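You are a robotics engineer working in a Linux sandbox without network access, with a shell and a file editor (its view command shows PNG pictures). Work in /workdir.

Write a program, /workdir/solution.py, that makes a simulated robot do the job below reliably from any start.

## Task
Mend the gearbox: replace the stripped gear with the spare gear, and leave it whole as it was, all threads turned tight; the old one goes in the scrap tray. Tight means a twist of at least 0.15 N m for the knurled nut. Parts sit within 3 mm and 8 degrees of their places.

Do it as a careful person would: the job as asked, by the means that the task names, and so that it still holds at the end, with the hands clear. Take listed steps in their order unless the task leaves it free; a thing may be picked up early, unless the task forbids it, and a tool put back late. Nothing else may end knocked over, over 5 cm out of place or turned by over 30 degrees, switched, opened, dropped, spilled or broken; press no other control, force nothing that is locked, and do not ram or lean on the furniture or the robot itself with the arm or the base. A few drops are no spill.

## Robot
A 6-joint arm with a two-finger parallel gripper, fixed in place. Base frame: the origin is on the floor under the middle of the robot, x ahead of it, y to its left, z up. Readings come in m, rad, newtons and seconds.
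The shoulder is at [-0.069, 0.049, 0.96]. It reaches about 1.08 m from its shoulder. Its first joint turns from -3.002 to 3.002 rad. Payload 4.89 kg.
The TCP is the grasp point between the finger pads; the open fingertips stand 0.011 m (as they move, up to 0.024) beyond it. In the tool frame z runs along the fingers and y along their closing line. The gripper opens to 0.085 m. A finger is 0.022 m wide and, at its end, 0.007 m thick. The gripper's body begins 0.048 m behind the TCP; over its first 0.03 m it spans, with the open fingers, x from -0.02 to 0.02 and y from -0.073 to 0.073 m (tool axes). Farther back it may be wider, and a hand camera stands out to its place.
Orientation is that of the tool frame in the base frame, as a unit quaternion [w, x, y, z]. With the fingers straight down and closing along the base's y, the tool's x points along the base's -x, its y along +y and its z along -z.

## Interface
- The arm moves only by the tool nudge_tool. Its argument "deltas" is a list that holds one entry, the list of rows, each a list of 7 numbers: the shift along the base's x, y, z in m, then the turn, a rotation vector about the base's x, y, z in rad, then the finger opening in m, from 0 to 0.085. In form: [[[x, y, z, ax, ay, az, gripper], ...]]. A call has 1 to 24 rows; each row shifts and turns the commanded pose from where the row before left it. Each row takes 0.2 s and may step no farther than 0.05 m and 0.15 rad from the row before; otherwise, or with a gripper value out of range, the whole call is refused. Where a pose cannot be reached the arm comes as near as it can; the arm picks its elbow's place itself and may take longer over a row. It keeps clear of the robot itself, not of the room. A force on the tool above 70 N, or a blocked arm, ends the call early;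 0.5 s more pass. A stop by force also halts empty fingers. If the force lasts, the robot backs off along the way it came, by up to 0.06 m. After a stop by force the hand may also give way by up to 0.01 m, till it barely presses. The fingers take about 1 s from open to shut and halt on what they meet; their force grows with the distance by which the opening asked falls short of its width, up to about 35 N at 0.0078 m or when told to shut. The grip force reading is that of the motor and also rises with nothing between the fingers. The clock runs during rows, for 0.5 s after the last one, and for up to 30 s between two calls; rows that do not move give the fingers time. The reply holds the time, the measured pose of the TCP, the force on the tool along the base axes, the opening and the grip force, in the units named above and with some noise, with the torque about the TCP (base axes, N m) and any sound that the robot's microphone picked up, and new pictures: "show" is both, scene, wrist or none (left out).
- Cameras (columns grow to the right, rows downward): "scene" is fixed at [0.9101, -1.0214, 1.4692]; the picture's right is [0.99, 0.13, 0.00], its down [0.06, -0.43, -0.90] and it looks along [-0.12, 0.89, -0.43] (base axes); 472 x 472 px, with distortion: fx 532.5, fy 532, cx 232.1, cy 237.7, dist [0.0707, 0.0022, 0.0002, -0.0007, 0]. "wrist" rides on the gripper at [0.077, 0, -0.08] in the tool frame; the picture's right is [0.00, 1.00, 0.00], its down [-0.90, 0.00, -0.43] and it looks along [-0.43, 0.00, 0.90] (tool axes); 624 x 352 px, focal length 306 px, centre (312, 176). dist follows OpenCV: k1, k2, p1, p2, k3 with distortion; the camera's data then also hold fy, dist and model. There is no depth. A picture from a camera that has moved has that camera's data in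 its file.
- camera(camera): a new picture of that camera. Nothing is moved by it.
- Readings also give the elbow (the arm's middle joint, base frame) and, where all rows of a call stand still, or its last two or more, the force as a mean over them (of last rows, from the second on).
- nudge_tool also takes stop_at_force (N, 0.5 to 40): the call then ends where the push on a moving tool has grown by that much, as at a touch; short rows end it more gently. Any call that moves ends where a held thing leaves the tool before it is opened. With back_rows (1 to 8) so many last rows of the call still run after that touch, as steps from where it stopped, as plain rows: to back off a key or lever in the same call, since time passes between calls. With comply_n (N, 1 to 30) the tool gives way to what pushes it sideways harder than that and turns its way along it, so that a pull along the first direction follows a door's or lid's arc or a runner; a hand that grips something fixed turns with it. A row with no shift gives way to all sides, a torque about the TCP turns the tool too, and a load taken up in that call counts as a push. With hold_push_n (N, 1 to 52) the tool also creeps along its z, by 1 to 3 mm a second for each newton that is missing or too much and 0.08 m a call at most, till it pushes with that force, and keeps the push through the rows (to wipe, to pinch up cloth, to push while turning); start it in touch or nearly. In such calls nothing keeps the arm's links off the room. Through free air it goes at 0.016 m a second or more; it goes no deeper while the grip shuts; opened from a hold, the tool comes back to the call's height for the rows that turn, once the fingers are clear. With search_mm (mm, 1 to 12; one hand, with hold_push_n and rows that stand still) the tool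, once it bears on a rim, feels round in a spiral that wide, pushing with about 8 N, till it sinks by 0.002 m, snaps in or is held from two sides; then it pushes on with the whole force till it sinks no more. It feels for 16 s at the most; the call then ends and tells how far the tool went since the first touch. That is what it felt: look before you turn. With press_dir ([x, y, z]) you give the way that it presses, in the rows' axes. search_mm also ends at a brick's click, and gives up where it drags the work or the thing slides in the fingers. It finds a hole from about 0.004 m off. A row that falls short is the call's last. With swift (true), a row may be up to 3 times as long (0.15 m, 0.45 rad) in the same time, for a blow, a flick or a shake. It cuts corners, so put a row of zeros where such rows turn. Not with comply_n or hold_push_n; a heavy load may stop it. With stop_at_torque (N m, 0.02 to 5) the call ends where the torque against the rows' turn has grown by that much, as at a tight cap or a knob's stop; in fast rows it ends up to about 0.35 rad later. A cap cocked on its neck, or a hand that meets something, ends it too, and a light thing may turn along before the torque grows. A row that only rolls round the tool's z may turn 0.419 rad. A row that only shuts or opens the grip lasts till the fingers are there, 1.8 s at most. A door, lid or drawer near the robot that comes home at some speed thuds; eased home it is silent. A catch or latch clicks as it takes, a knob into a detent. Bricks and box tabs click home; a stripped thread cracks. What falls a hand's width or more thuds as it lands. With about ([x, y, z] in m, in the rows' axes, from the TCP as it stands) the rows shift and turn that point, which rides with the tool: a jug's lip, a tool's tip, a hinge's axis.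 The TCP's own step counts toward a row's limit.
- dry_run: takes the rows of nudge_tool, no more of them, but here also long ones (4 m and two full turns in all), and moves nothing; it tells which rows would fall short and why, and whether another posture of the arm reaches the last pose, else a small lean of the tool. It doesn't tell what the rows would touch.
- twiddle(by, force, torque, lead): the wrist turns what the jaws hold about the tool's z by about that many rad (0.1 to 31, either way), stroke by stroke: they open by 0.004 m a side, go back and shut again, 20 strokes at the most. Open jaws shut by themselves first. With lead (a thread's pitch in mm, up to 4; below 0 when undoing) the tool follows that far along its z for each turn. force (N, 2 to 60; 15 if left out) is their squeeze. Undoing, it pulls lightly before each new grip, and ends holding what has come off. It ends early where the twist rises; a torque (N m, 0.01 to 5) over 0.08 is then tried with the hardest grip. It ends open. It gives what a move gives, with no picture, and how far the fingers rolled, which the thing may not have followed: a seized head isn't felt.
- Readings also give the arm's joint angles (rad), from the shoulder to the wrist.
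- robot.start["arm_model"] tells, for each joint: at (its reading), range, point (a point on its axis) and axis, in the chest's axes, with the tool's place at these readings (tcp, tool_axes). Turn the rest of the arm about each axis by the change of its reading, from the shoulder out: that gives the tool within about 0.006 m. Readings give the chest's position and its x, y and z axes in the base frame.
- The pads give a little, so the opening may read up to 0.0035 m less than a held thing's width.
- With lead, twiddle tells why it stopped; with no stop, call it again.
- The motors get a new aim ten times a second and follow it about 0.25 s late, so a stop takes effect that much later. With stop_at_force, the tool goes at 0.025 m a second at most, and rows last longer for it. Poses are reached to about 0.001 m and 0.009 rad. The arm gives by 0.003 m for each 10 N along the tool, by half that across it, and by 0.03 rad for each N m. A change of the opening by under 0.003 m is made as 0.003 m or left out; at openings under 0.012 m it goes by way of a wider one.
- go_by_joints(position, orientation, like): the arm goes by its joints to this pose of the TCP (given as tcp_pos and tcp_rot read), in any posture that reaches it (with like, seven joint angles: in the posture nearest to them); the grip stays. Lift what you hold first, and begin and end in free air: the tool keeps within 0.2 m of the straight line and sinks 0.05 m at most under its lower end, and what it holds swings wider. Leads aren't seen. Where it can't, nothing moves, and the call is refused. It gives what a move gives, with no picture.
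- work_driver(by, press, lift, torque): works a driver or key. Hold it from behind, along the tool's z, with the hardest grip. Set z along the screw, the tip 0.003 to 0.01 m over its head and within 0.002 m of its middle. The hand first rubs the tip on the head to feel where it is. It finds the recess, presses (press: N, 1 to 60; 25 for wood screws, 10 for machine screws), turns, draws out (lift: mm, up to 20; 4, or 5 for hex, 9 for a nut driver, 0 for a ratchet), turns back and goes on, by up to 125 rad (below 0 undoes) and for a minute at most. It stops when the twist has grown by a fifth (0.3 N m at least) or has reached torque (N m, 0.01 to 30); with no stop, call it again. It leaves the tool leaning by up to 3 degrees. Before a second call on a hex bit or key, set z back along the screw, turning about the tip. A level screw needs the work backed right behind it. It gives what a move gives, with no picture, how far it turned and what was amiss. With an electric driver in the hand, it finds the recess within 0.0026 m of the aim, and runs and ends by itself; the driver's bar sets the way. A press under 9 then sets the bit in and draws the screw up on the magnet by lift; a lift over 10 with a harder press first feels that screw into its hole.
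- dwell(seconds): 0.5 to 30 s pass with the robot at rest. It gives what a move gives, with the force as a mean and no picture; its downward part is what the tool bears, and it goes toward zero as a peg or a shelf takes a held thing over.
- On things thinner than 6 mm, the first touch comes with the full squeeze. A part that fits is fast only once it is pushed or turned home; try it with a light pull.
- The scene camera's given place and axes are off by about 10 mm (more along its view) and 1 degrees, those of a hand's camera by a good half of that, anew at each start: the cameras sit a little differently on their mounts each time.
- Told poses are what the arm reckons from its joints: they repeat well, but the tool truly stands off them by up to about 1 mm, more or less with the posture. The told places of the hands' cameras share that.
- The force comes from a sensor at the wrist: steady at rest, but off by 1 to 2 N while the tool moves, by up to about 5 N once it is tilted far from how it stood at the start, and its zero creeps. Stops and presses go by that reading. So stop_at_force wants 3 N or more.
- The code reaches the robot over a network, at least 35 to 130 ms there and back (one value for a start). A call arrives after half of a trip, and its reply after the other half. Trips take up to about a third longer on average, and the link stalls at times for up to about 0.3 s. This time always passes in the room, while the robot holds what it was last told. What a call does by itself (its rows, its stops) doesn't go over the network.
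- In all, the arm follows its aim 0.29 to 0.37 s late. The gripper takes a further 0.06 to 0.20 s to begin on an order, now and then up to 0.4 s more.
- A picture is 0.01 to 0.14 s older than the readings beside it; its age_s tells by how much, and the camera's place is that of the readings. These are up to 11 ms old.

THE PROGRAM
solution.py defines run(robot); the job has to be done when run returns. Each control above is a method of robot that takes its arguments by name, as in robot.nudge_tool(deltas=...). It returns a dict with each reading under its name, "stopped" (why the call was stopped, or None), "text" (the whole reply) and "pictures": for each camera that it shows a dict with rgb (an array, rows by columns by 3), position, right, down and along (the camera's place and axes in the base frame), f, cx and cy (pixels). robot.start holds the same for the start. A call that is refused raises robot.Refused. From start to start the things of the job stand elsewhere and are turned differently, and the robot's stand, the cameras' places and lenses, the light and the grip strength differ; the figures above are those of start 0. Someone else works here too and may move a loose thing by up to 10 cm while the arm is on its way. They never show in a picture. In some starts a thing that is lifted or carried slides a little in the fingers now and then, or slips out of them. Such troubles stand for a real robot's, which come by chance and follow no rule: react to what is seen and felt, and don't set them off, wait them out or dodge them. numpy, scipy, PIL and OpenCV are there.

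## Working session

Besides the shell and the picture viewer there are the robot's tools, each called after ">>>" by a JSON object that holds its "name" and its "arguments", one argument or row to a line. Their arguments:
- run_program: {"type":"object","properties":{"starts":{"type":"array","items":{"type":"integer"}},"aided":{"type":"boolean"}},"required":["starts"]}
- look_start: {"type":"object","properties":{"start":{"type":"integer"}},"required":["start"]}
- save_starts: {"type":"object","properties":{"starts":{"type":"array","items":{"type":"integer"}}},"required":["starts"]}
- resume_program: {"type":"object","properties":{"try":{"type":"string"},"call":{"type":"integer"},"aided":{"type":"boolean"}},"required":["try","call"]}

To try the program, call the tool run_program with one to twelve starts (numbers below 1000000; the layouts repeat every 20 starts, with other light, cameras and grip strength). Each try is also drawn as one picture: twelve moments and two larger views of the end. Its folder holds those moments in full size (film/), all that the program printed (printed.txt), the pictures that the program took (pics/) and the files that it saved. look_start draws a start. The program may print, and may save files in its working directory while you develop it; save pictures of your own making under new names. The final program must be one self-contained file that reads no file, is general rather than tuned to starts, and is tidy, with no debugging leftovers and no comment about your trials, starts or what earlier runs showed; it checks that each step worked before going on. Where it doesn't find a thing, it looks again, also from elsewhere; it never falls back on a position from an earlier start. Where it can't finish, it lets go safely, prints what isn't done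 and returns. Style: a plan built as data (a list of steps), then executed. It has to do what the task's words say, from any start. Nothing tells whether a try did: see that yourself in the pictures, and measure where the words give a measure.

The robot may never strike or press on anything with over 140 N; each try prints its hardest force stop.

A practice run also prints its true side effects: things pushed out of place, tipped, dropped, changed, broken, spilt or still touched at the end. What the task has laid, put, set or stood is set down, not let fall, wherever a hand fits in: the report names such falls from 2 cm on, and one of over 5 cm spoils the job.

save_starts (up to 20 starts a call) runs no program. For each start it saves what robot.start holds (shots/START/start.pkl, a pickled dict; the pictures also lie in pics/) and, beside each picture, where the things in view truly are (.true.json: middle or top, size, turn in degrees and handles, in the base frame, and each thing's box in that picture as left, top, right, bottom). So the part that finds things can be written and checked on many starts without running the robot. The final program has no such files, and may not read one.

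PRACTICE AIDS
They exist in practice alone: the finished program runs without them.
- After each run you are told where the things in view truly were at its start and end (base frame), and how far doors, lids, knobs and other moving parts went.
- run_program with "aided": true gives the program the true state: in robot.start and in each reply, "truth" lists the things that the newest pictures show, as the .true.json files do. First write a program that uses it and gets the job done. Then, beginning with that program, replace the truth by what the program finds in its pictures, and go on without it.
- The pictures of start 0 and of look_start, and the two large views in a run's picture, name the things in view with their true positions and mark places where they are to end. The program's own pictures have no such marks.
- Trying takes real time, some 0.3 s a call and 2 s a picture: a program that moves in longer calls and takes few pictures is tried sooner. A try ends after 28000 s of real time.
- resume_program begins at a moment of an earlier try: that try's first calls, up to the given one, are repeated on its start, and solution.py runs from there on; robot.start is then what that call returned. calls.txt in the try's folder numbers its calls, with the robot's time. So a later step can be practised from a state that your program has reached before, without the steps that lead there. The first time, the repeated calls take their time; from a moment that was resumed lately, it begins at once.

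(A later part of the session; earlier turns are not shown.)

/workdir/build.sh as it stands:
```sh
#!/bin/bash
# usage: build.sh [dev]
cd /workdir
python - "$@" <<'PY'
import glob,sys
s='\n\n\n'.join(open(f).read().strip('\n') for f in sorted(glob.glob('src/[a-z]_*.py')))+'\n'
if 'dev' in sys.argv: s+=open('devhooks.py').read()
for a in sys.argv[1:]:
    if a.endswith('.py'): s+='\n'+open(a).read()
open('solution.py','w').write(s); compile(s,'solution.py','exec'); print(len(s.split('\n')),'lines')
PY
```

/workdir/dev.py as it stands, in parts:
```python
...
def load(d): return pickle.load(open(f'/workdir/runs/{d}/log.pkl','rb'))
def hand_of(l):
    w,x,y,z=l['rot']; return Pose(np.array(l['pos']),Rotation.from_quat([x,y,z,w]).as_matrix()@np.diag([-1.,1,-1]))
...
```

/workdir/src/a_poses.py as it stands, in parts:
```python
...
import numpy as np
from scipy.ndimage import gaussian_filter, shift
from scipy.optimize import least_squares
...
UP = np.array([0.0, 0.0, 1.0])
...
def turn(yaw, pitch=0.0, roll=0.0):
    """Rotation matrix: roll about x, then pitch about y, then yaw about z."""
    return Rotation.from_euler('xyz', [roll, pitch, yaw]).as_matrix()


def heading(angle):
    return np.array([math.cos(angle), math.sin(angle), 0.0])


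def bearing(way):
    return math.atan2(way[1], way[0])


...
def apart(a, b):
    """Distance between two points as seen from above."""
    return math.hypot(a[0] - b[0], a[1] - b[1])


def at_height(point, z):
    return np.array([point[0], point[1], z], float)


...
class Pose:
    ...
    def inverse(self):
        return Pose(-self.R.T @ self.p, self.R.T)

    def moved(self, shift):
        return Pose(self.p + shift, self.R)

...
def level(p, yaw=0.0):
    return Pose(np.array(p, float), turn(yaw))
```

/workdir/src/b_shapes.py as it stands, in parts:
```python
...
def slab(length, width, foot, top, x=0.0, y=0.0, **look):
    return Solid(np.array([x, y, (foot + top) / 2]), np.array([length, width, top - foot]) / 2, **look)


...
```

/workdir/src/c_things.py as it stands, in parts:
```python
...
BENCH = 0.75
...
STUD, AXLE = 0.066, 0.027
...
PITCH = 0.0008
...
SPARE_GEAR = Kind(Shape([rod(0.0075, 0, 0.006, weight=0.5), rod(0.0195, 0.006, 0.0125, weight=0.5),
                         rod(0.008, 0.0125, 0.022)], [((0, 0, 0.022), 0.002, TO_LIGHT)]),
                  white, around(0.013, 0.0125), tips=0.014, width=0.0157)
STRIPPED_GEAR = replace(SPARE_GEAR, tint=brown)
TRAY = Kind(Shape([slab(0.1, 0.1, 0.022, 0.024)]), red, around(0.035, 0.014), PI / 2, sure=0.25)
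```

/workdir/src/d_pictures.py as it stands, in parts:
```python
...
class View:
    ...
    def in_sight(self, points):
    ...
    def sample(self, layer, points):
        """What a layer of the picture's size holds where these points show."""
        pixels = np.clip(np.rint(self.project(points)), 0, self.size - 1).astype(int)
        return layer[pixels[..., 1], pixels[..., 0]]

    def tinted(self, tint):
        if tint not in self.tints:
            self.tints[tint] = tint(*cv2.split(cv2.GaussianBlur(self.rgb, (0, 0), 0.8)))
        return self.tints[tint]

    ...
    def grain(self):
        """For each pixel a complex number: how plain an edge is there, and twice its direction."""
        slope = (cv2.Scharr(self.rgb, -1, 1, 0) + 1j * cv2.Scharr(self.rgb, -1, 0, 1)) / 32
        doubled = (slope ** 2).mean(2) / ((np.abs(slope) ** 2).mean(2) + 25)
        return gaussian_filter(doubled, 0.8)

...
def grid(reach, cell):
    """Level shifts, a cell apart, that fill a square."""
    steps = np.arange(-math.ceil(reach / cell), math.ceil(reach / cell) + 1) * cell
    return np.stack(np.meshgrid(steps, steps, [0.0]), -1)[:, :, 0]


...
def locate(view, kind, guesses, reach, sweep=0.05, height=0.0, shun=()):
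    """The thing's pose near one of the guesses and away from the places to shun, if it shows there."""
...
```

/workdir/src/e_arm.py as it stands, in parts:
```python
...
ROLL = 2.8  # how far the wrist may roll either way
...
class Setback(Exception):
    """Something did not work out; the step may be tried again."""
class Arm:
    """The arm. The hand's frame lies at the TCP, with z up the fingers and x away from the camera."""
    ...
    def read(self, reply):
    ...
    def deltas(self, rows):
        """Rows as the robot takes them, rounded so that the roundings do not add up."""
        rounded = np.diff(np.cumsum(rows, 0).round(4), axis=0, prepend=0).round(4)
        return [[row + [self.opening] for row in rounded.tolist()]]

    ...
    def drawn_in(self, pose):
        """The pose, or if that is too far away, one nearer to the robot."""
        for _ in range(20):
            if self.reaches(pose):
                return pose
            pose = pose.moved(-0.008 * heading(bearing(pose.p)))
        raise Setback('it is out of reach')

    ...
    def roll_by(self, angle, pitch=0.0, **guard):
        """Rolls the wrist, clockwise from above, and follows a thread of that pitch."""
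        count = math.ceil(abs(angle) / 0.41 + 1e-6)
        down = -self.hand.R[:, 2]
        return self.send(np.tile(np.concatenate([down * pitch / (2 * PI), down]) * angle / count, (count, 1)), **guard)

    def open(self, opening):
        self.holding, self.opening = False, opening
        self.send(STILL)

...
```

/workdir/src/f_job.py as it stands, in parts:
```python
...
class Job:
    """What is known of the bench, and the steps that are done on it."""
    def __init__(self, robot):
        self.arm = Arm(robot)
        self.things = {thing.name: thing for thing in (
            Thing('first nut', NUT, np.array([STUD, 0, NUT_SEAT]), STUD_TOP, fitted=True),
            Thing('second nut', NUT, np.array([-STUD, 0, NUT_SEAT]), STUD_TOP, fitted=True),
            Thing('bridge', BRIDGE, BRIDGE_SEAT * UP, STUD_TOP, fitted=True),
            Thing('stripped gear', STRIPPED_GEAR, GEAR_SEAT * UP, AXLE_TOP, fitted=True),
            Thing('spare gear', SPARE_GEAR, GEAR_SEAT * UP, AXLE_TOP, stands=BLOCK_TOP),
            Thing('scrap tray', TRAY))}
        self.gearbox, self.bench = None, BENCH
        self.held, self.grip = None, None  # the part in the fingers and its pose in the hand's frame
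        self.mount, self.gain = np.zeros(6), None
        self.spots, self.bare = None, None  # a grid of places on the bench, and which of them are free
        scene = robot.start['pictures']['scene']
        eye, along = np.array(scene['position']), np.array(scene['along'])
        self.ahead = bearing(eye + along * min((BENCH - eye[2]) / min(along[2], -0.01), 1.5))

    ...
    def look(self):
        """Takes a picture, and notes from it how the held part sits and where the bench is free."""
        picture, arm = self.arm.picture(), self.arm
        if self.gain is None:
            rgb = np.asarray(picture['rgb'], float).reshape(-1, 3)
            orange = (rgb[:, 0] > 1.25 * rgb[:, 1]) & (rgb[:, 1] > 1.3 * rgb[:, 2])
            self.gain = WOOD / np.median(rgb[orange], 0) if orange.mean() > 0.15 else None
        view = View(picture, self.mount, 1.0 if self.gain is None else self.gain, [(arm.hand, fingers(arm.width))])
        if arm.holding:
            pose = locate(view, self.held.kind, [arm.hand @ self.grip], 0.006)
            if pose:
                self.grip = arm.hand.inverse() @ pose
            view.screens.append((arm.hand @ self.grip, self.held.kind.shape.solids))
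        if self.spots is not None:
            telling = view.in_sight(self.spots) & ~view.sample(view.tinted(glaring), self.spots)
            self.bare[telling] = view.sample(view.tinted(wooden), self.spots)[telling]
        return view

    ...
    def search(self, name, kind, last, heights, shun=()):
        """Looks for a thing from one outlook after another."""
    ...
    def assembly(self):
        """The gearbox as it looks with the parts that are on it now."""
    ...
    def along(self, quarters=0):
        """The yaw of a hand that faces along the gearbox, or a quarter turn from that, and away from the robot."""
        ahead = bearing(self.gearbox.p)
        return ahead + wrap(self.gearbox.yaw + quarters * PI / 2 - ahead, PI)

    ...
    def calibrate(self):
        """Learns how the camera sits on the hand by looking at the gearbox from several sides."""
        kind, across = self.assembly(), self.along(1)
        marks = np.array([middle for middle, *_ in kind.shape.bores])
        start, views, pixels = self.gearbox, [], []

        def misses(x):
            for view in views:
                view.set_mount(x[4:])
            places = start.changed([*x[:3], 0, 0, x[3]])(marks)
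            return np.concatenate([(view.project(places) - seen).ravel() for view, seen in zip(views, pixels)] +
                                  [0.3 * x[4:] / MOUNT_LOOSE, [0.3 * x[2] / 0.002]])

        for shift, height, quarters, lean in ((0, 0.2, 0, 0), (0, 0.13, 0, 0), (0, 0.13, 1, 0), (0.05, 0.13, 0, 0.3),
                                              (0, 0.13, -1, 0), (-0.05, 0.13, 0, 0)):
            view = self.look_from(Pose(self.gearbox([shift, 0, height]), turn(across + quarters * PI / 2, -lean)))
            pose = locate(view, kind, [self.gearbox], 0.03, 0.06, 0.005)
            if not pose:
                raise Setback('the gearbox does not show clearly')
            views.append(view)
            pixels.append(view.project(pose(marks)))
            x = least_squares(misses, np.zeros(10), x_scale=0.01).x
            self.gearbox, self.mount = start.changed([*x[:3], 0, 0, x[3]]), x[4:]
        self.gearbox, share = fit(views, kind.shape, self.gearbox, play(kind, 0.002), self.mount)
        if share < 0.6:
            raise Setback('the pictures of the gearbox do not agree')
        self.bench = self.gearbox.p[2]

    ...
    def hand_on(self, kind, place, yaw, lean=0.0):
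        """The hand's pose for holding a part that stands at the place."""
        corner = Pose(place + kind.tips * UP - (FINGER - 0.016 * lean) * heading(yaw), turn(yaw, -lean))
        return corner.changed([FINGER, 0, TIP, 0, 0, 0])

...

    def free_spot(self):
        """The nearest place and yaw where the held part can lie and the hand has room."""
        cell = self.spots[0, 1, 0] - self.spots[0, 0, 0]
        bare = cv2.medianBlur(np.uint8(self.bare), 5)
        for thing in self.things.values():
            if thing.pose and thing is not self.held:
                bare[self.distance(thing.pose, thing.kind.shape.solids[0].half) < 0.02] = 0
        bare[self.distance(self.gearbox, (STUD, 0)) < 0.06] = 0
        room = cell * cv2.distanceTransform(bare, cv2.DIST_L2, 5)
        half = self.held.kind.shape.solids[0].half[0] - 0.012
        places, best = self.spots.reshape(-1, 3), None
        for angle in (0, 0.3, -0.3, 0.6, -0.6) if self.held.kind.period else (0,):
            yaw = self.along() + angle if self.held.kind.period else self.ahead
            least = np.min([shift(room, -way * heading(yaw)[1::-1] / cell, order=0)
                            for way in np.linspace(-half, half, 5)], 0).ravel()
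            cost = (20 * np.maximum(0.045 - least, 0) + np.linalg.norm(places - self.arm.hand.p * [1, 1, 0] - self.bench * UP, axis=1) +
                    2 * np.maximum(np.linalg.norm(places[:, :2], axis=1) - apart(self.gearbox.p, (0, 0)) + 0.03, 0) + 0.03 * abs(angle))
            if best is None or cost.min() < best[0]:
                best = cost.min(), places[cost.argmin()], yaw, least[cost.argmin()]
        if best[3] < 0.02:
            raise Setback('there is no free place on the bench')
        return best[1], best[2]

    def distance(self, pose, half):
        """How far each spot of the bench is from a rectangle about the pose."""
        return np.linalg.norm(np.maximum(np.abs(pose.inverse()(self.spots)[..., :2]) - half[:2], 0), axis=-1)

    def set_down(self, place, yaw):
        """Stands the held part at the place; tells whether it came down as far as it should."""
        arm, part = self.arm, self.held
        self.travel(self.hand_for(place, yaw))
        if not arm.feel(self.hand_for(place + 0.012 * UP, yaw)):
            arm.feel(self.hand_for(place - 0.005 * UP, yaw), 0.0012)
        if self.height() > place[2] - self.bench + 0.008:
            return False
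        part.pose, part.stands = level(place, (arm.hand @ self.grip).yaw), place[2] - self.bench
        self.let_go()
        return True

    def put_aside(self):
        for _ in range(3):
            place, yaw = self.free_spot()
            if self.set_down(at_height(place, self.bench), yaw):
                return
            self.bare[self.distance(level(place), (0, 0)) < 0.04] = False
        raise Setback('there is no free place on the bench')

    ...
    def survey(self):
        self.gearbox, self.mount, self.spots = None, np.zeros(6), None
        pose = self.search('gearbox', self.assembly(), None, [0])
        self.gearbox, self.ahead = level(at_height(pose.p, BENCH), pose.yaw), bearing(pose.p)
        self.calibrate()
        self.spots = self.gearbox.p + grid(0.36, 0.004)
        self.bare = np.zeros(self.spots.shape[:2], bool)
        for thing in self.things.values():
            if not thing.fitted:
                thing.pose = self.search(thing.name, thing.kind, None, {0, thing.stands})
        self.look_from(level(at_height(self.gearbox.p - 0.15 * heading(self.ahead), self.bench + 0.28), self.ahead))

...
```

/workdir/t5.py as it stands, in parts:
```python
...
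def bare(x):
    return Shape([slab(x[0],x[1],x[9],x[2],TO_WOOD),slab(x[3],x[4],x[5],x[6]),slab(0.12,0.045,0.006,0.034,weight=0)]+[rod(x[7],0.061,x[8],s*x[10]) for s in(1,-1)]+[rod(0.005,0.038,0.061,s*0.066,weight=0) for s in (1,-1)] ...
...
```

View /workdir/tmp/s.png

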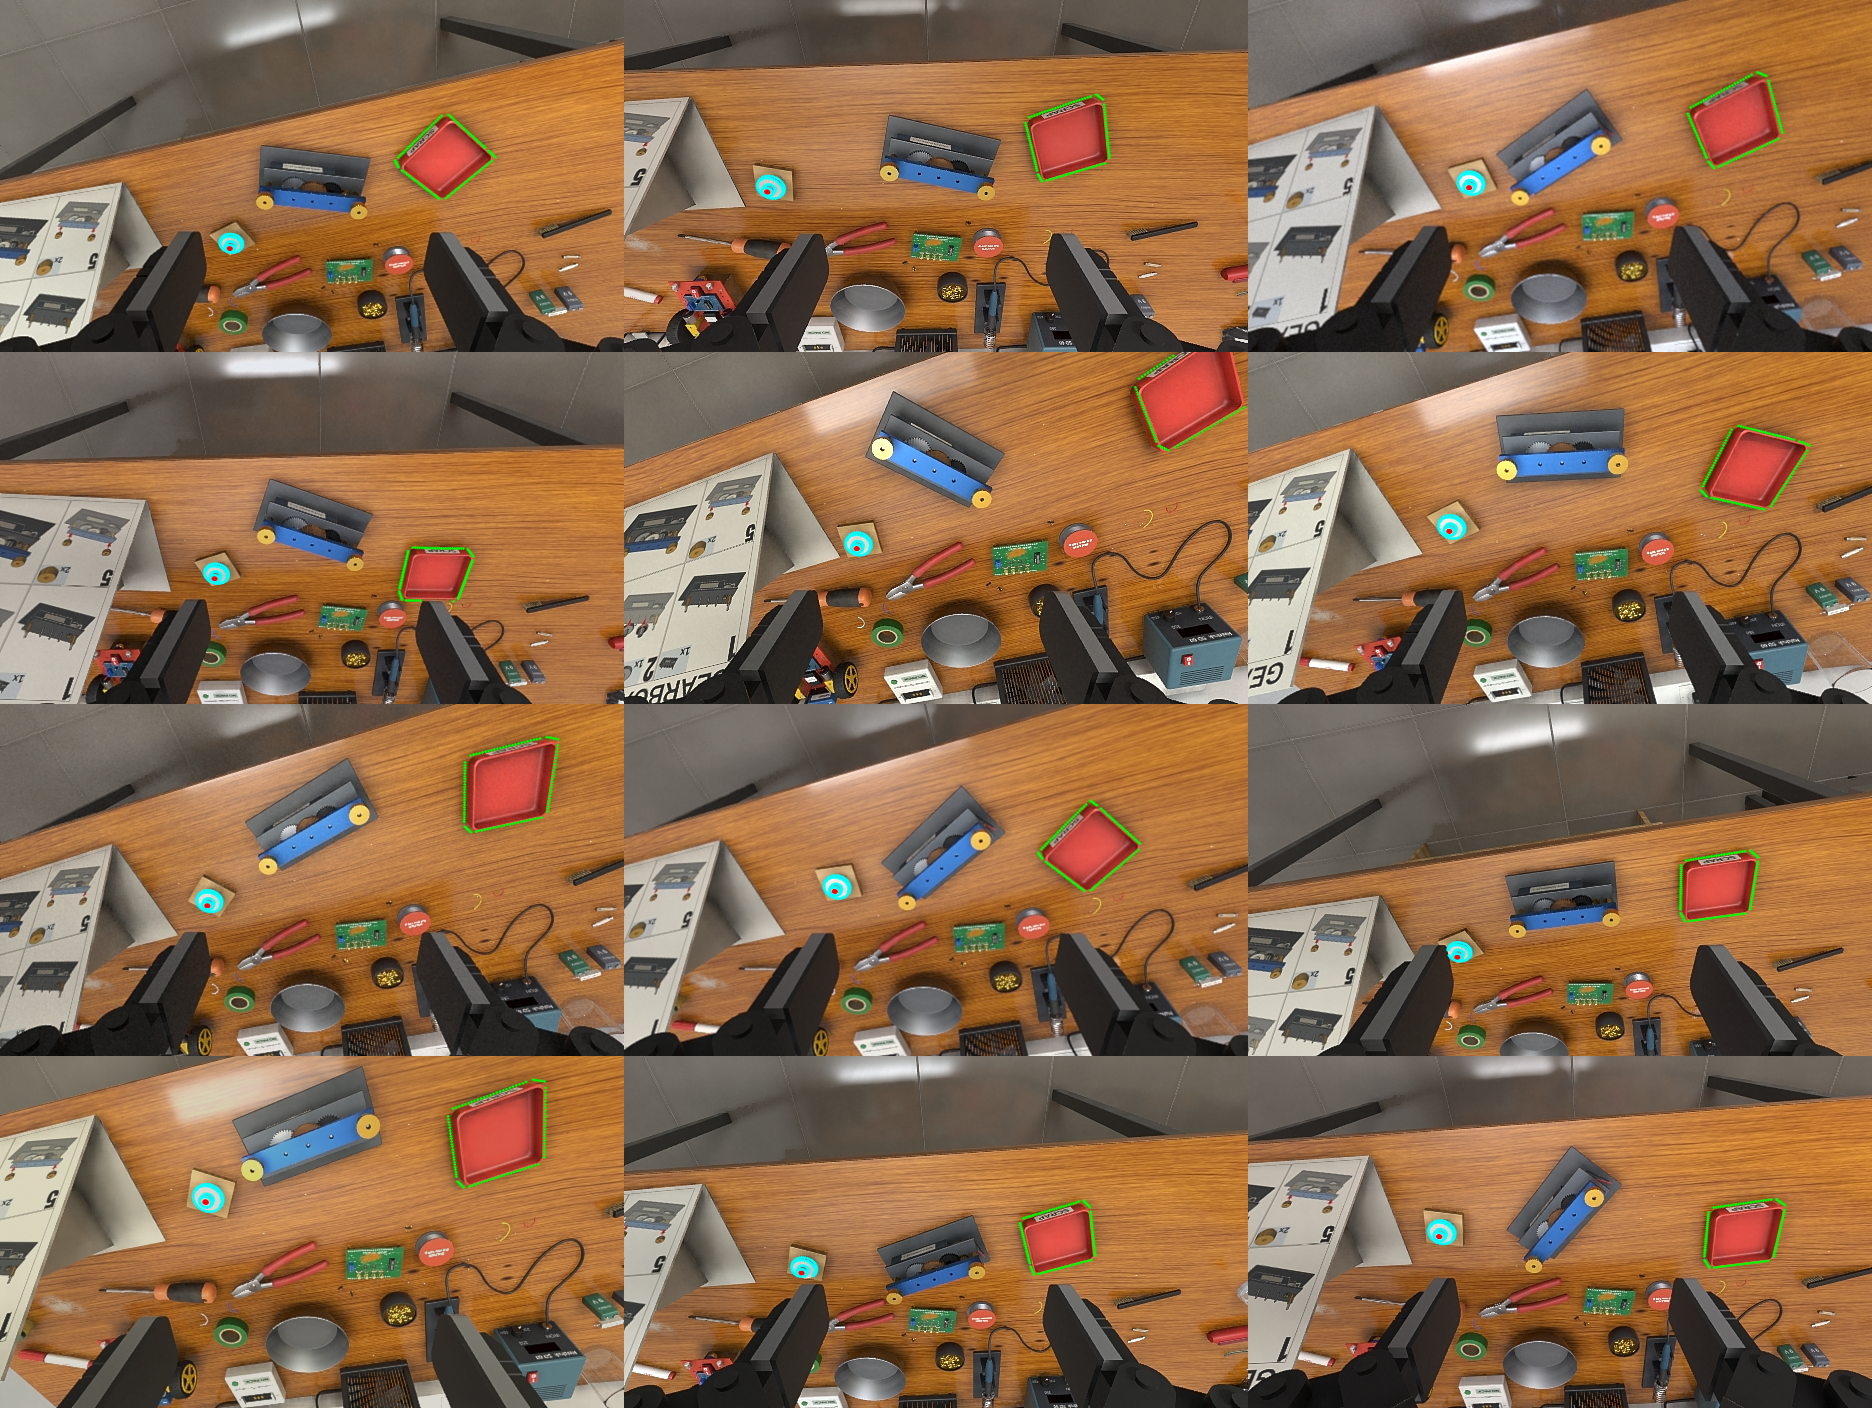

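```bash
cd /workdir && cat > t12.py <<'EOF'
exec(open('dev.py').read())
cal=pickle.load(open('tmp/cal008.pkl','rb'))
class R:
    class Refused(Exception): pass
    start=pickle.load(open('shots/0/start.pkl','rb'))
_r0=rate
def rate(view,kind,pose,share):
    m=_r0(view,kind,pose,share); print('   ',round(m,2),round(share,2),pose.p*1000,math.degrees(pose.yaw)); return m
d='runs/008_start33'; p,yaw,M=cal[d]; print(p*1000,math.degrees(yaw),M*1000)
L=load(d[5:])
job=Job(R); seq=iter([0,2,3,4,5,6,7,1,1,0]); t=time.time()
def travel(h):
    job.l=L[next(seq)]; job.arm.hand=hand_of(job.l); job.arm.width=job.l['width']; print(job.l['tag'],job.mount*1000)
job.travel=travel; job.arm.picture=lambda: job.l['pic']
job.survey()
EOF
python t12.py 2>&1 | tail -30
```

```text
[622.52 368.39 748.71] -36.32175388180067 [ 2.74 -3.67 15.67  1.91 -0.66  5.44]
first [0. 0. 0. 0. 0. 0.]
    0.47 0.75 [620.89 363.79 764.62] -35.94755886671701
    0.1 0.42 [600.12 379.75 762.2 ] -36.2684101318547
    0.11 0.44 [642.02 348.59 764.22] -36.04653867739601
c0 [0. 0. 0. 0. 0. 0.]
    0.09 0.37 [632.14 366.28 750.68] -36.0055380878453
    0.09 0.32 [620.69 370.45 752.5 ] -38.04668858428391
    0.05 0.31 [644.9  350.16 751.82] -35.9587257469077
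Traceback (most recent call last):
  File "/workdir/t12.py", line 15, in <module>
    job.survey()
    ~~~~~~~~~~^^
  File "/workdir/src/f_job.py", line 376, in survey
    self.calibrate()
    ~~~~~~~~~~~~~~^^
  File "/workdir/src/f_job.py", line 150, in calibrate
    raise Setback('the gearbox does not show clearly')
Setback: the gearbox does not show clearly
```

```bash
cd /workdir && python - <<'EOF'
s=open('src/f_job.py').read()
s=s.replace("""        pose = self.search('gearbox', self.assembly(), None, [0])
        self.gearbox, self.ahead = level(at_height(pose.p, BENCH), pose.yaw), bearing(pose.p)
""","""        self.gearbox = self.search('gearbox', self.assembly(), None, [0])
        self.ahead = bearing(self.gearbox.p)
""")
s=s.replace("[0.3 * x[2] / 0.002]","[0.3 * (start.p[2] + x[2] - BENCH) / 0.002]")
s=s.replace("pose = locate(view, kind, [self.gearbox], 0.03, 0.06, 0.005)","pose = locate(view, kind, [self.gearbox.moved(z * UP) for z in (0, 0.006, -0.006)], 0.03, 0.04, 0.005)")
open('src/f_job.py','w').write(s)
s=open('src/c_things.py').read()
s=s.replace("slab(0.1, 0.1, 0.022, 0.024)","slab(0.097, 0.097, 0.022, 0.024)")
open('src/c_things.py','w').write(s)
EOF
python t11.py
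```

```text
22 13.5 box [-0.15 -0.12 -1.03] 0.11 mount [-2.06  1.27 -1.32 -1.9   5.4  -5.68] [-0.19  0.31 -0.12  1.97  1.21 -1.42] spare [-2.66 -0.26 -7.23] tray [ 0.41 -1.52 -6.28]
23 13.3 box [ 0.41 -0.03 -1.01] 0.08 mount [  1.51   0.61  -1.69  -3.35 -13.13   4.24] [-0.27  0.45  0.04  2.13  1.77 -1.13] spare [  0.16  -1.21 -11.54] tray [ 1.7  -0.39 -6.79]
24 13.2 box [ 0.44  0.01 -0.44] -0.14 mount [-1.78  3.81 -2.85 -3.47 10.8  -8.89] [ 0.29 -0.27  0.49  0.03 -2.    1.85] spare [  0.28   1.46 -10.  ] tray [-0.82 -2.48 -4.76]
25 13.2 box [-0.33  1.15 -1.8 ] -0.05 mount [ -1.36  -7.14  -8.52  -7.75   3.82 -10.3 ] [-0.03  0.14  0.14  1.38  0.16  0.54] spare [ -0.74   1.21 -11.88] tray [-1.    0.16 -6.89]
26 12.0 box [-1.17  1.03 -0.26] 0.26 mount [ 2.55 -0.12 -2.62  7.29 -5.49  3.94] [-0.34  0.11  0.08  0.64  1.79 -3.79] spare [-3.46 -0.99 -7.59] tray [ 0.39  2.19 -5.17]
27 12.7 box [-0.26 -0.24 -0.03] -0.02 mount [ -4.08  -2.77 -11.38  -4.5    4.07   0.39] [ 0.07 -0.43  0.6  -1.21 -0.53  0.36] spare [-2.51 -0.99 -8.59] tray [  0.15   4.77 -11.02]
28 12.7 box [-1.03  0.22 -0.72] -0.26 mount [ -1.48   1.34  -8.91  -4.51   4.1  -10.26] [ 0.23 -0.13  0.34  0.62 -1.02  4.5 ] spare [ -0.48   1.81 -10.92] tray [ -3.46   1.54 -11.76]
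29 12.8 box [ 0.19 -0.3  -0.6 ] -0.0 mount [-3.4   3.37 -3.6   5.27 -8.21 -1.4 ] [ 0.12 -0.73  1.12 -1.41 -0.64 -0.26] spare [  0.09   0.52 -10.61] tray [ 0.95 -2.38 -5.16]
31 16.7 box [-0.61 -0.53  0.85] -0.09 mount [-4.35  0.62  7.69 -1.04  0.05 -0.48] [ 0.15  0.25 -0.02  1.34 -0.99  1.49] spare [-4.33  0.86 -6.32] tray [-0.9   1.14 -5.12]
33 15.6 box [-0.47 -1.63 -1.29] -0.02 mount [ 2.76 -3.63 15.71  2.31 -0.97  6.25] [ 0.02  0.03  0.04  0.41 -0.31  0.81] spare [-8.38  0.42  3.46] tray [ 0.23 -3.97 -5.07]
35 12.6 box [ 0.48 -0.12 -1.69] 0.07 mount [-0.6   1.66 -2.78 -5.62  3.44  0.94] [-0.06  0.07  0.2   1.05  0.32 -0.94] spare [-1.04  0.88 -9.46] tray [ 1.73  1.83 -8.05]
39 12.0 box [-1.32 -0.43 -0.32] 0.08 mount [-1.    5.03 -7.3   3.26 -5.26  0.95] [-0.25 -0.21  0.31 -0.79  1.64 -1.1 ] spare [-2.72 -0.61 -9.83] tray [ -2.6    3.99 -10.06]
```

View /workdir/tmp/s.png

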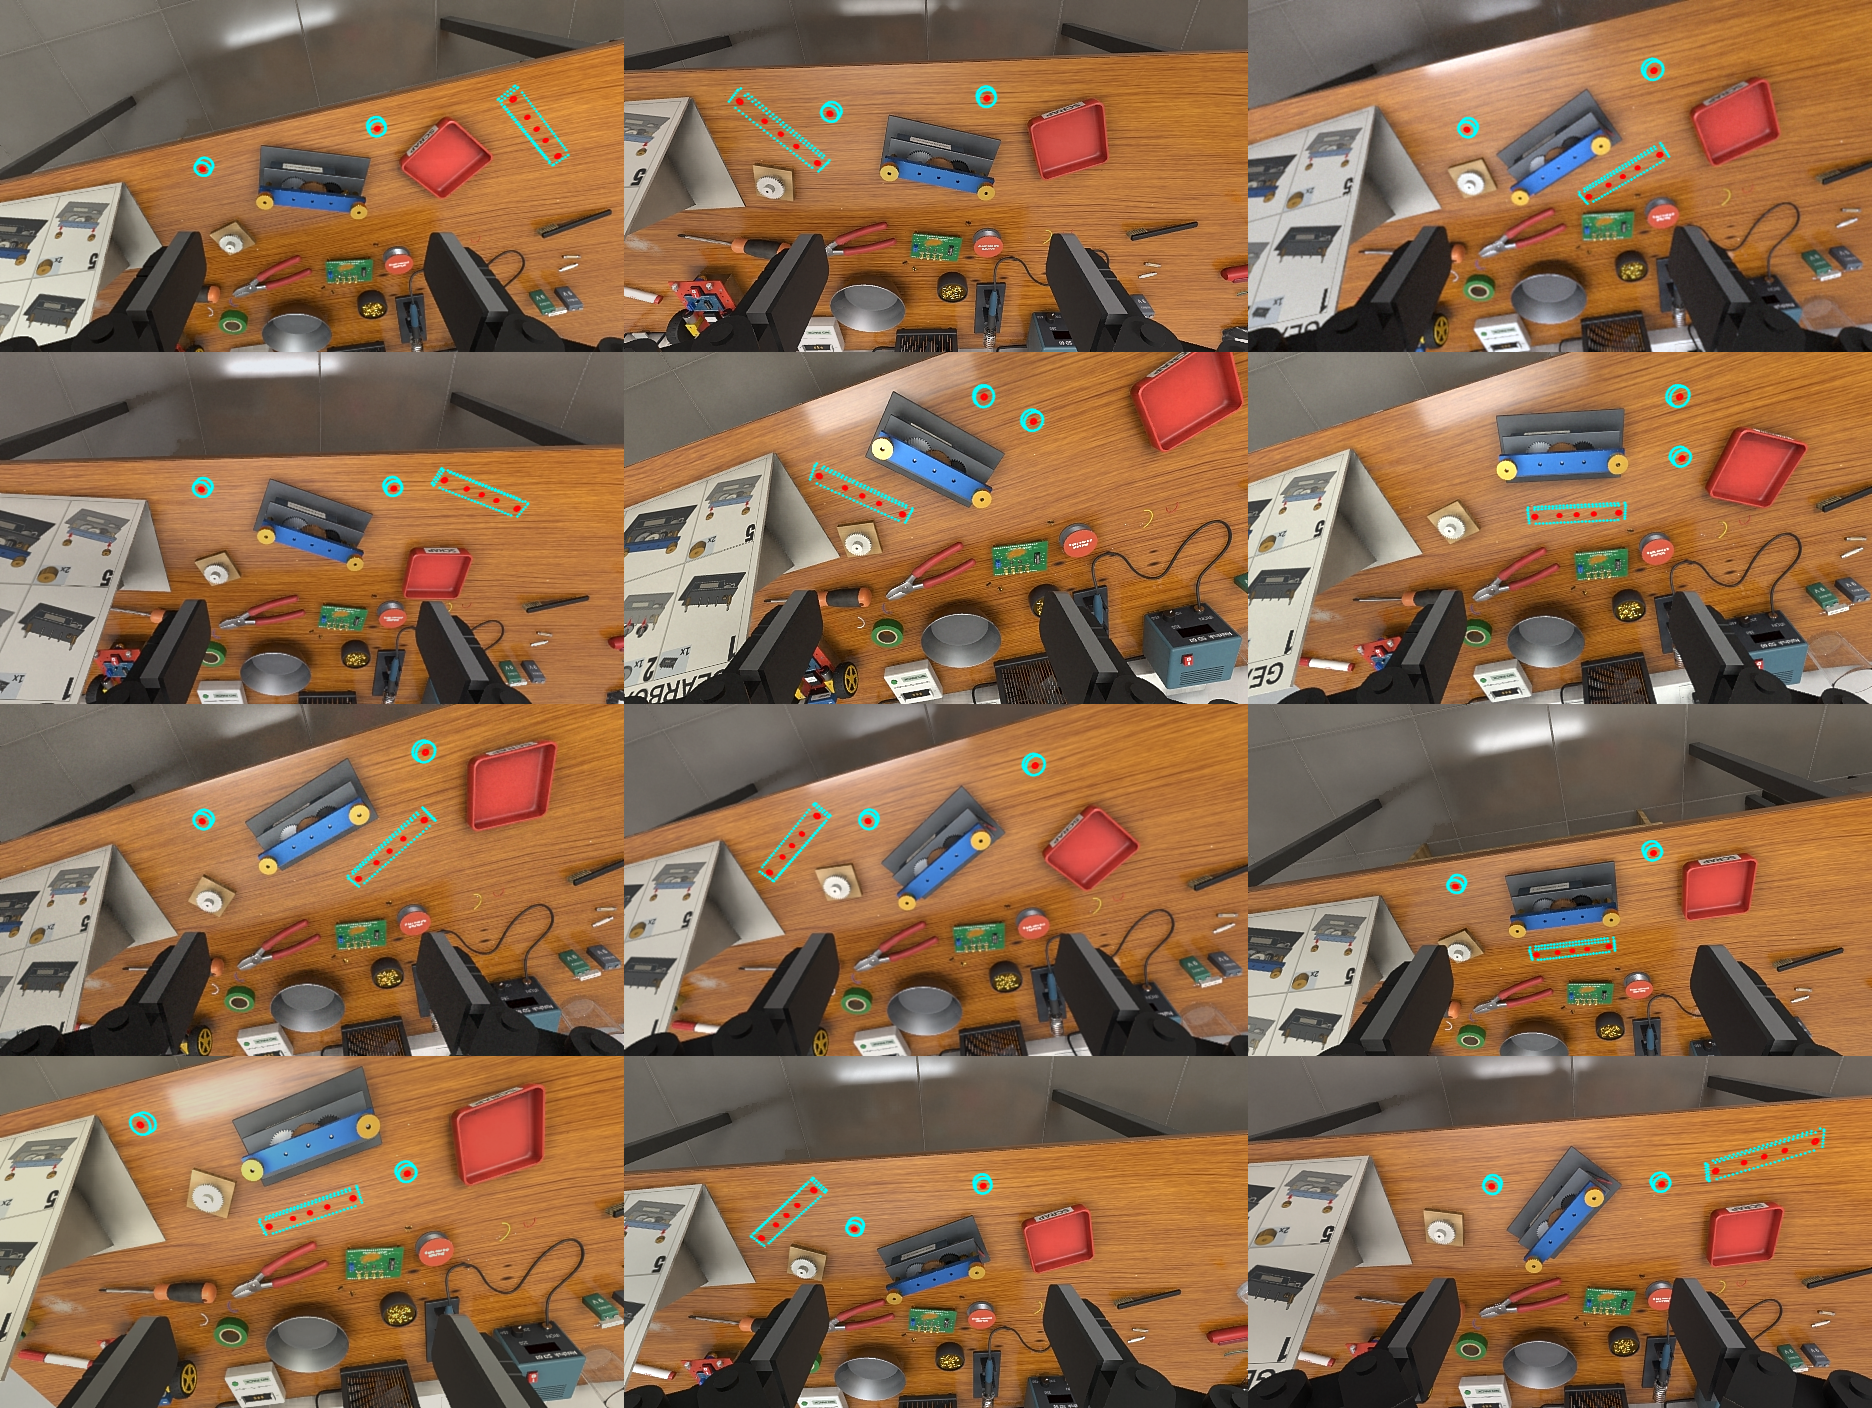

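```bash
cd /workdir && python - <<'EOF'
s=open('src/f_job.py').read()
a=s.index('    def free_spot(self):'); b=s.index('    def set_down(')
s=s[:a]+'''    def free_spot(self):
        """The nearest place and yaw where the held part can lie, away from the gearbox and the other things."""
        kind, spots = self.held.kind, self.bench_map
        taken = [(thing.pose, thing.kind.shape.solids[0].half, 0.02) for thing in self.things.values()
                 if thing.pose and thing is not self.held]
        room = spots.room([(self.gearbox, (STUD, 0), 0.06), *taken])
        near = (np.linalg.norm(spots.places - self.arm.hand.p, axis=-1) +
                20 * np.maximum(np.linalg.norm(spots.places[..., :2], axis=-1) - apart(self.gearbox.p, (0, 0)) - 0.01, 0))
        half, choices = kind.shape.solids[0].half[0] - 0.012, []
        for angle in (0, 0.3, -0.3, 0.6, -0.6) if kind.period else (0,):
            yaw = self.along() + angle if kind.period else self.ahead
            least = np.min([spots.shifted(room, way * heading(yaw)) for way in np.linspace(-half, half, 5)], 0)
            cost = near + 20 * np.maximum(0.045 - least, 0) + 0.03 * abs(angle)
            best = np.unravel_index(cost.argmin(), cost.shape)
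            choices.append((cost[best], yaw, least[best], spots.places[best]))
        _, yaw, least, place = min(choices, key=lambda choice: choice[0])
        if least < 0.02:
            raise Setback('there is no free place on the bench')
        return place, yaw

'''+s[b:]
s=s.replace("""        self.spots, self.bare = None, None  # a grid of places on the bench, and which of them are free
""","""        self.bench_map = None
""")
s=s.replace("""        if self.spots is not None:
            telling = view.in_sight(self.spots) & ~view.sample(view.tinted(glaring), self.spots)
            self.bare[telling] = view.sample(view.tinted(wooden), self.spots)[telling]
""","""        if self.bench_map:
            self.bench_map.note(view)
""")
s=s.replace("self.bare[self.distance(level(place), (0, 0)) < 0.04] = False","self.bench_map.shunned.append((level(place), (0, 0), 0.02))")
s=s.replace("self.gearbox, self.mount, self.spots = None, np.zeros(6), None","self.gearbox, self.mount, self.bench_map = None, np.zeros(6), None")
s=s.replace("""        self.spots = self.gearbox.p + grid(0.36, 0.004)
        self.bare = np.zeros(self.spots.shape[:2], bool)
""","""        self.bench_map = BenchMap(self.gearbox.p)
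""")
s=s.replace("self.set_down(at_height(place, self.bench), yaw)","self.set_down(place, yaw)")
open('src/f_job.py','w').write(s)
s=open('src/d_pictures.py').read()
s+='''

class BenchMap:
    """Where the pictures have shown the bench to be bare."""
    CELL = 0.004

    def __init__(self, middle):
        self.places = middle + grid(0.4, self.CELL)
        self.bare, self.pale = np.zeros((2, *self.places.shape[:2]), bool)
        self.shunned = []

    def note(self, view):
        seen = view.in_sight(self.places)
        wood, light, glare = (view.sample(view.tinted(tint), self.places) for tint in (wooden, white, glaring))
        self.bare[seen & ~glare] = wood[seen & ~glare]
        self.pale[seen] = light[seen]

    def room(self, taken):
        """For each place, how far the bench is free round it; taken lists (pose, half size, margin).

        Wide pale things, such as a stand with a leaflet, may be tall and get a wider berth.
        """
        tall = cv2.morphologyEx(np.uint8(self.pale & ~self.bare), cv2.MORPH_OPEN, np.ones((6, 6)))
        free = cv2.medianBlur(np.uint8(self.bare), 5) & (self.distances(1 - tall) > 0.06)
        for pose, half, margin in taken + self.shunned:
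            beyond = np.maximum(np.abs(pose.inverse()(self.places)[..., :2]) - half[:2], 0)
            free[np.linalg.norm(beyond, axis=-1) < margin] = 0
        return self.distances(free)

    def distances(self, mask):
        return self.CELL * cv2.distanceTransform(mask, cv2.DIST_L2, 5)

    def shifted(self, layer, way):
        """For each place, what the layer holds that far from it."""
        return ndimage.shift(layer, -way[1::-1] / self.CELL, order=0)
'''
s=s.replace("return gaussian_filter(","return ndimage.gaussian_filter(")
open('src/d_pictures.py','w').write(s)
s=open('src/a_poses.py').read()
s=s.replace("from scipy.ndimage import gaussian_filter, shift","from scipy import ndimage")
open('src/a_poses.py','w').write(s)
EOF
python t11.py >/dev/null; cat > t13.py <<'EOF'
exec(open('dev.py').read())
# kinematic mock for the arm's routes
class Mock:
    class Refused(Exception): pass
    start=pickle.load(open('shots/0/start.pkl','rb'))
    def __init__(s): s.p=np.array(s.start['tcp_pos']); s.R=np.diag([-1.,1,-1]); s.yaw=0
    def dry_run(s,deltas): assert len(deltas[0])<=24; return {}
    def nudge_tool(s,deltas,**k):
        assert 1<=len(deltas[0])<=24
        for r in deltas[0]:
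            assert len(r)==7 and np.linalg.norm(r[:3])<=0.05 and np.linalg.norm(r[3:6])<=0.419,r
            s.p=s.p+r[:3]; s.R=Rotation.from_rotvec(r[3:6]).as_matrix()@s.R; s.yaw+=r[5]
        q1=bearing(s.p)-0.15; x,y,z,w=Rotation.from_matrix(s.R).as_quat()
        print(len(deltas[0]),'max turn',max(np.linalg.norm(r[3:6]) for r in deltas[0]).round(3),s.p,round(s.yaw,3),'q7',round(q1-s.yaw,2))
        return {'tcp_pos':s.p.tolist(),'tcp_rot':[w,x,y,z],'joint angles':[q1,0,0,0,0,0,q1-s.yaw],'width':0.03,'ft_torque':[0,0,0],'stopped':None}
m=Mock(); a=Arm(m)
for g in (Pose(np.array([.6,.4,1.1]),turn(.6,-.1)),level([.7,.4,.85],2.9),Pose(np.array([.7,.3,.9]),turn(-2.2,-.3)),level([.7,.4,.85],0)):
    a.travel(g,0.88); print('  ',(g.inverse()@a.hand).p,(g.inverse()@a.hand).yaw,(g.inverse()@a.hand).tilt)
a.roll_by(ROLL-a.roll); a.roll_by(-5.6,PITCH); print(a.hand.p*1000)
job=Job(m); print(job.hand_on(SPARE_GEAR,np.array([.9,0,.76]),0,0).p*1000,job.hand_on(SPARE_GEAR,np.array([.9,0,.76]),0,0.3).p*1000,job.ahead)
EOF
python t13.py; ./build.sh dev
```

```text
13 max turn 0.047 [0.6 0.4 1.1] 0.6 q7 -0.16
   [ 0. -0. -0.] 2.3805733335222634e-06 2.4230836819968968e-05
17 max turn 0.135 [0.7  0.4  0.88] 2.9 q7 -2.53
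   [-0.   -0.    0.03] 8.25432014345919e-06 5.5467468435316404e-05
24 max turn 0.138 [0.7  0.34 0.89] -0.408 q7 0.7
13 max turn 0.138 [0.7 0.3 0.9] -2.2 q7 2.45
   [-0. -0. -0.] -3.1004562128760704e-05 3.23342219229396e-05
16 max turn 0.139 [0.7  0.4  0.88] 0.0 q7 0.37
   [0.   0.   0.03] 4.032357808399678e-05 8.074790075161917e-05
6 max turn 0.405 [0.7  0.4  0.88] -2.431 q7 2.8
14 max turn 0.4 [0.7  0.4  0.88] 3.169 q7 -2.8
[700.  400.  880.7]
[900.    0.  797.5] [897.36   0.   799.7 ] 0.4095620550829292
1142 linesTraceback (most recent call last):
  File "/workdir/t11.py", line 17, in <module>
    th=job.things[n]; job.held=th; job.arm.hand=level(job.gearbox(th.seat)); pl,y=job.free_spot(); th.pose=level(pl,y); items.append((th.kind.shape,th.pose))
                                                                                  ~~~~~~~~~~~~~^^
  File "/workdir/src/f_job.py", line 266, in free_spot
    raise Setback('there is no free place on the bench')
Setback: there is no free place on the bench
```

View /workdir/tmp/s.png

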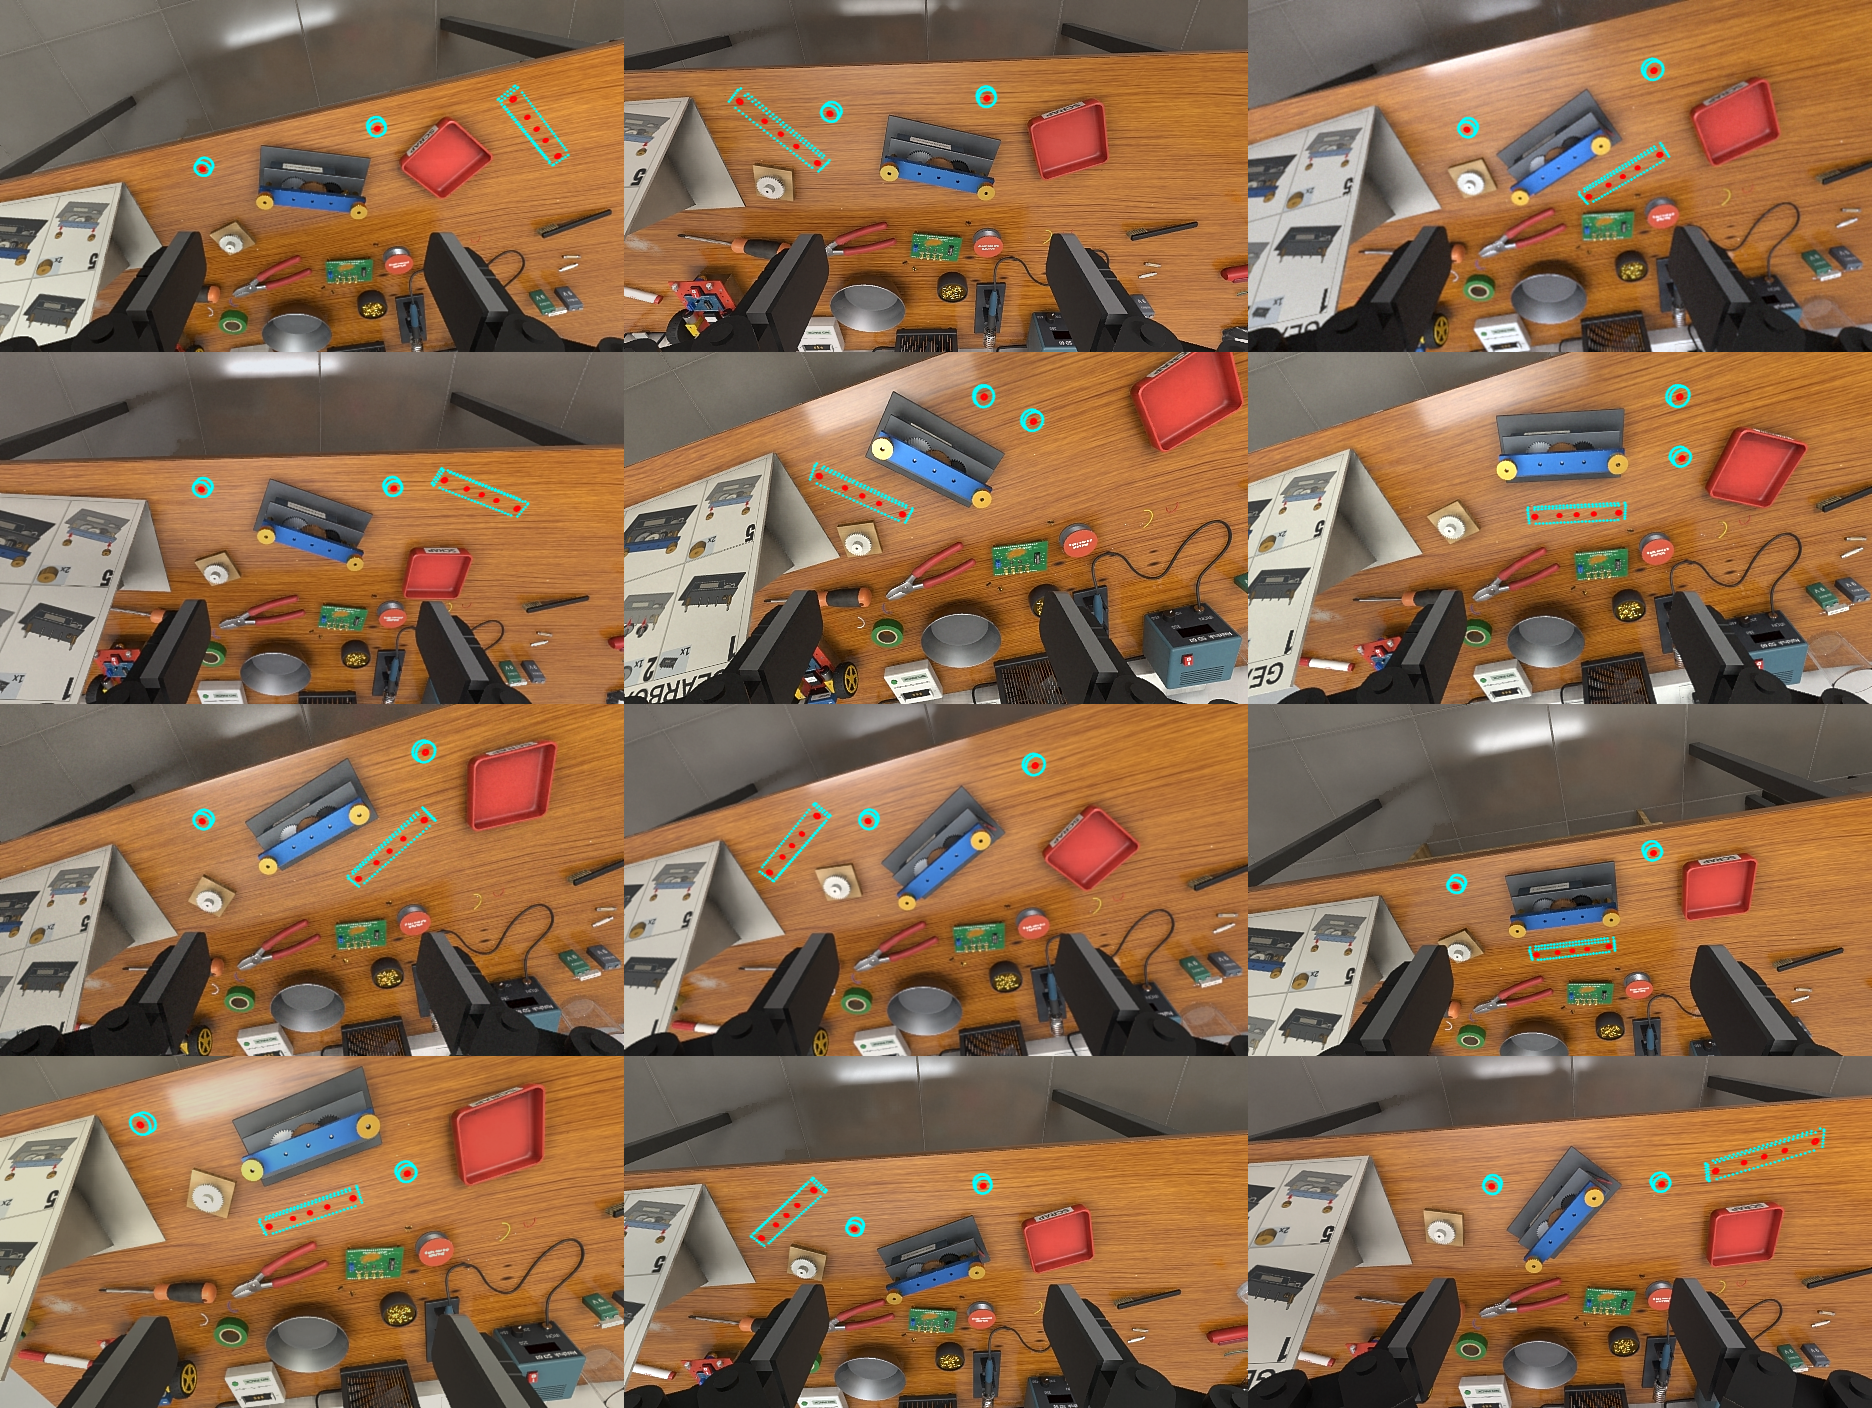

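```bash
cd /workdir && python - <<'EOF'
s=open('src/f_job.py').read()
s=s.replace("""        near = (np.linalg.norm(spots.places - self.arm.hand.p, axis=-1) +
                20 * np.maximum(np.linalg.norm(spots.places[..., :2], axis=-1) - apart(self.gearbox.p, (0, 0)) - 0.01, 0))
""","""        farthest = self.arm.drawn_in(level(at_height(0.98 * heading(self.ahead), self.bench + 0.13), self.ahead))
        beyond = np.linalg.norm(spots.places[..., :2], axis=-1) - apart(farthest.p, (0, 0)) + 0.03
        near = np.linalg.norm(spots.places - self.arm.hand.p, axis=-1) + 100 * np.maximum(beyond, 0)
""")
s=s.replace("for way in np.linspace(-half, half, 5)], 0)","for way in np.linspace(-max(half, 0.04), half, 5)], 0)")
s=s.replace("for angle in (0, 0.3, -0.3, 0.6, -0.6) if kind.period else (0,):","for angle in (0, 0.3, -0.3, 0.6, -0.6):")
open('src/f_job.py','w').write(s)
s=open('t11.py').read()
s=s.replace("    job.survey()","    job.arm.reaches=lambda h: apart(h.p,(0.06,0))<0.905\n    job.survey()")
open('t11.py','w').write(s)
EOF
python t11.py >/dev/null; ./build.sh dev
```

```text
1143 lines
```

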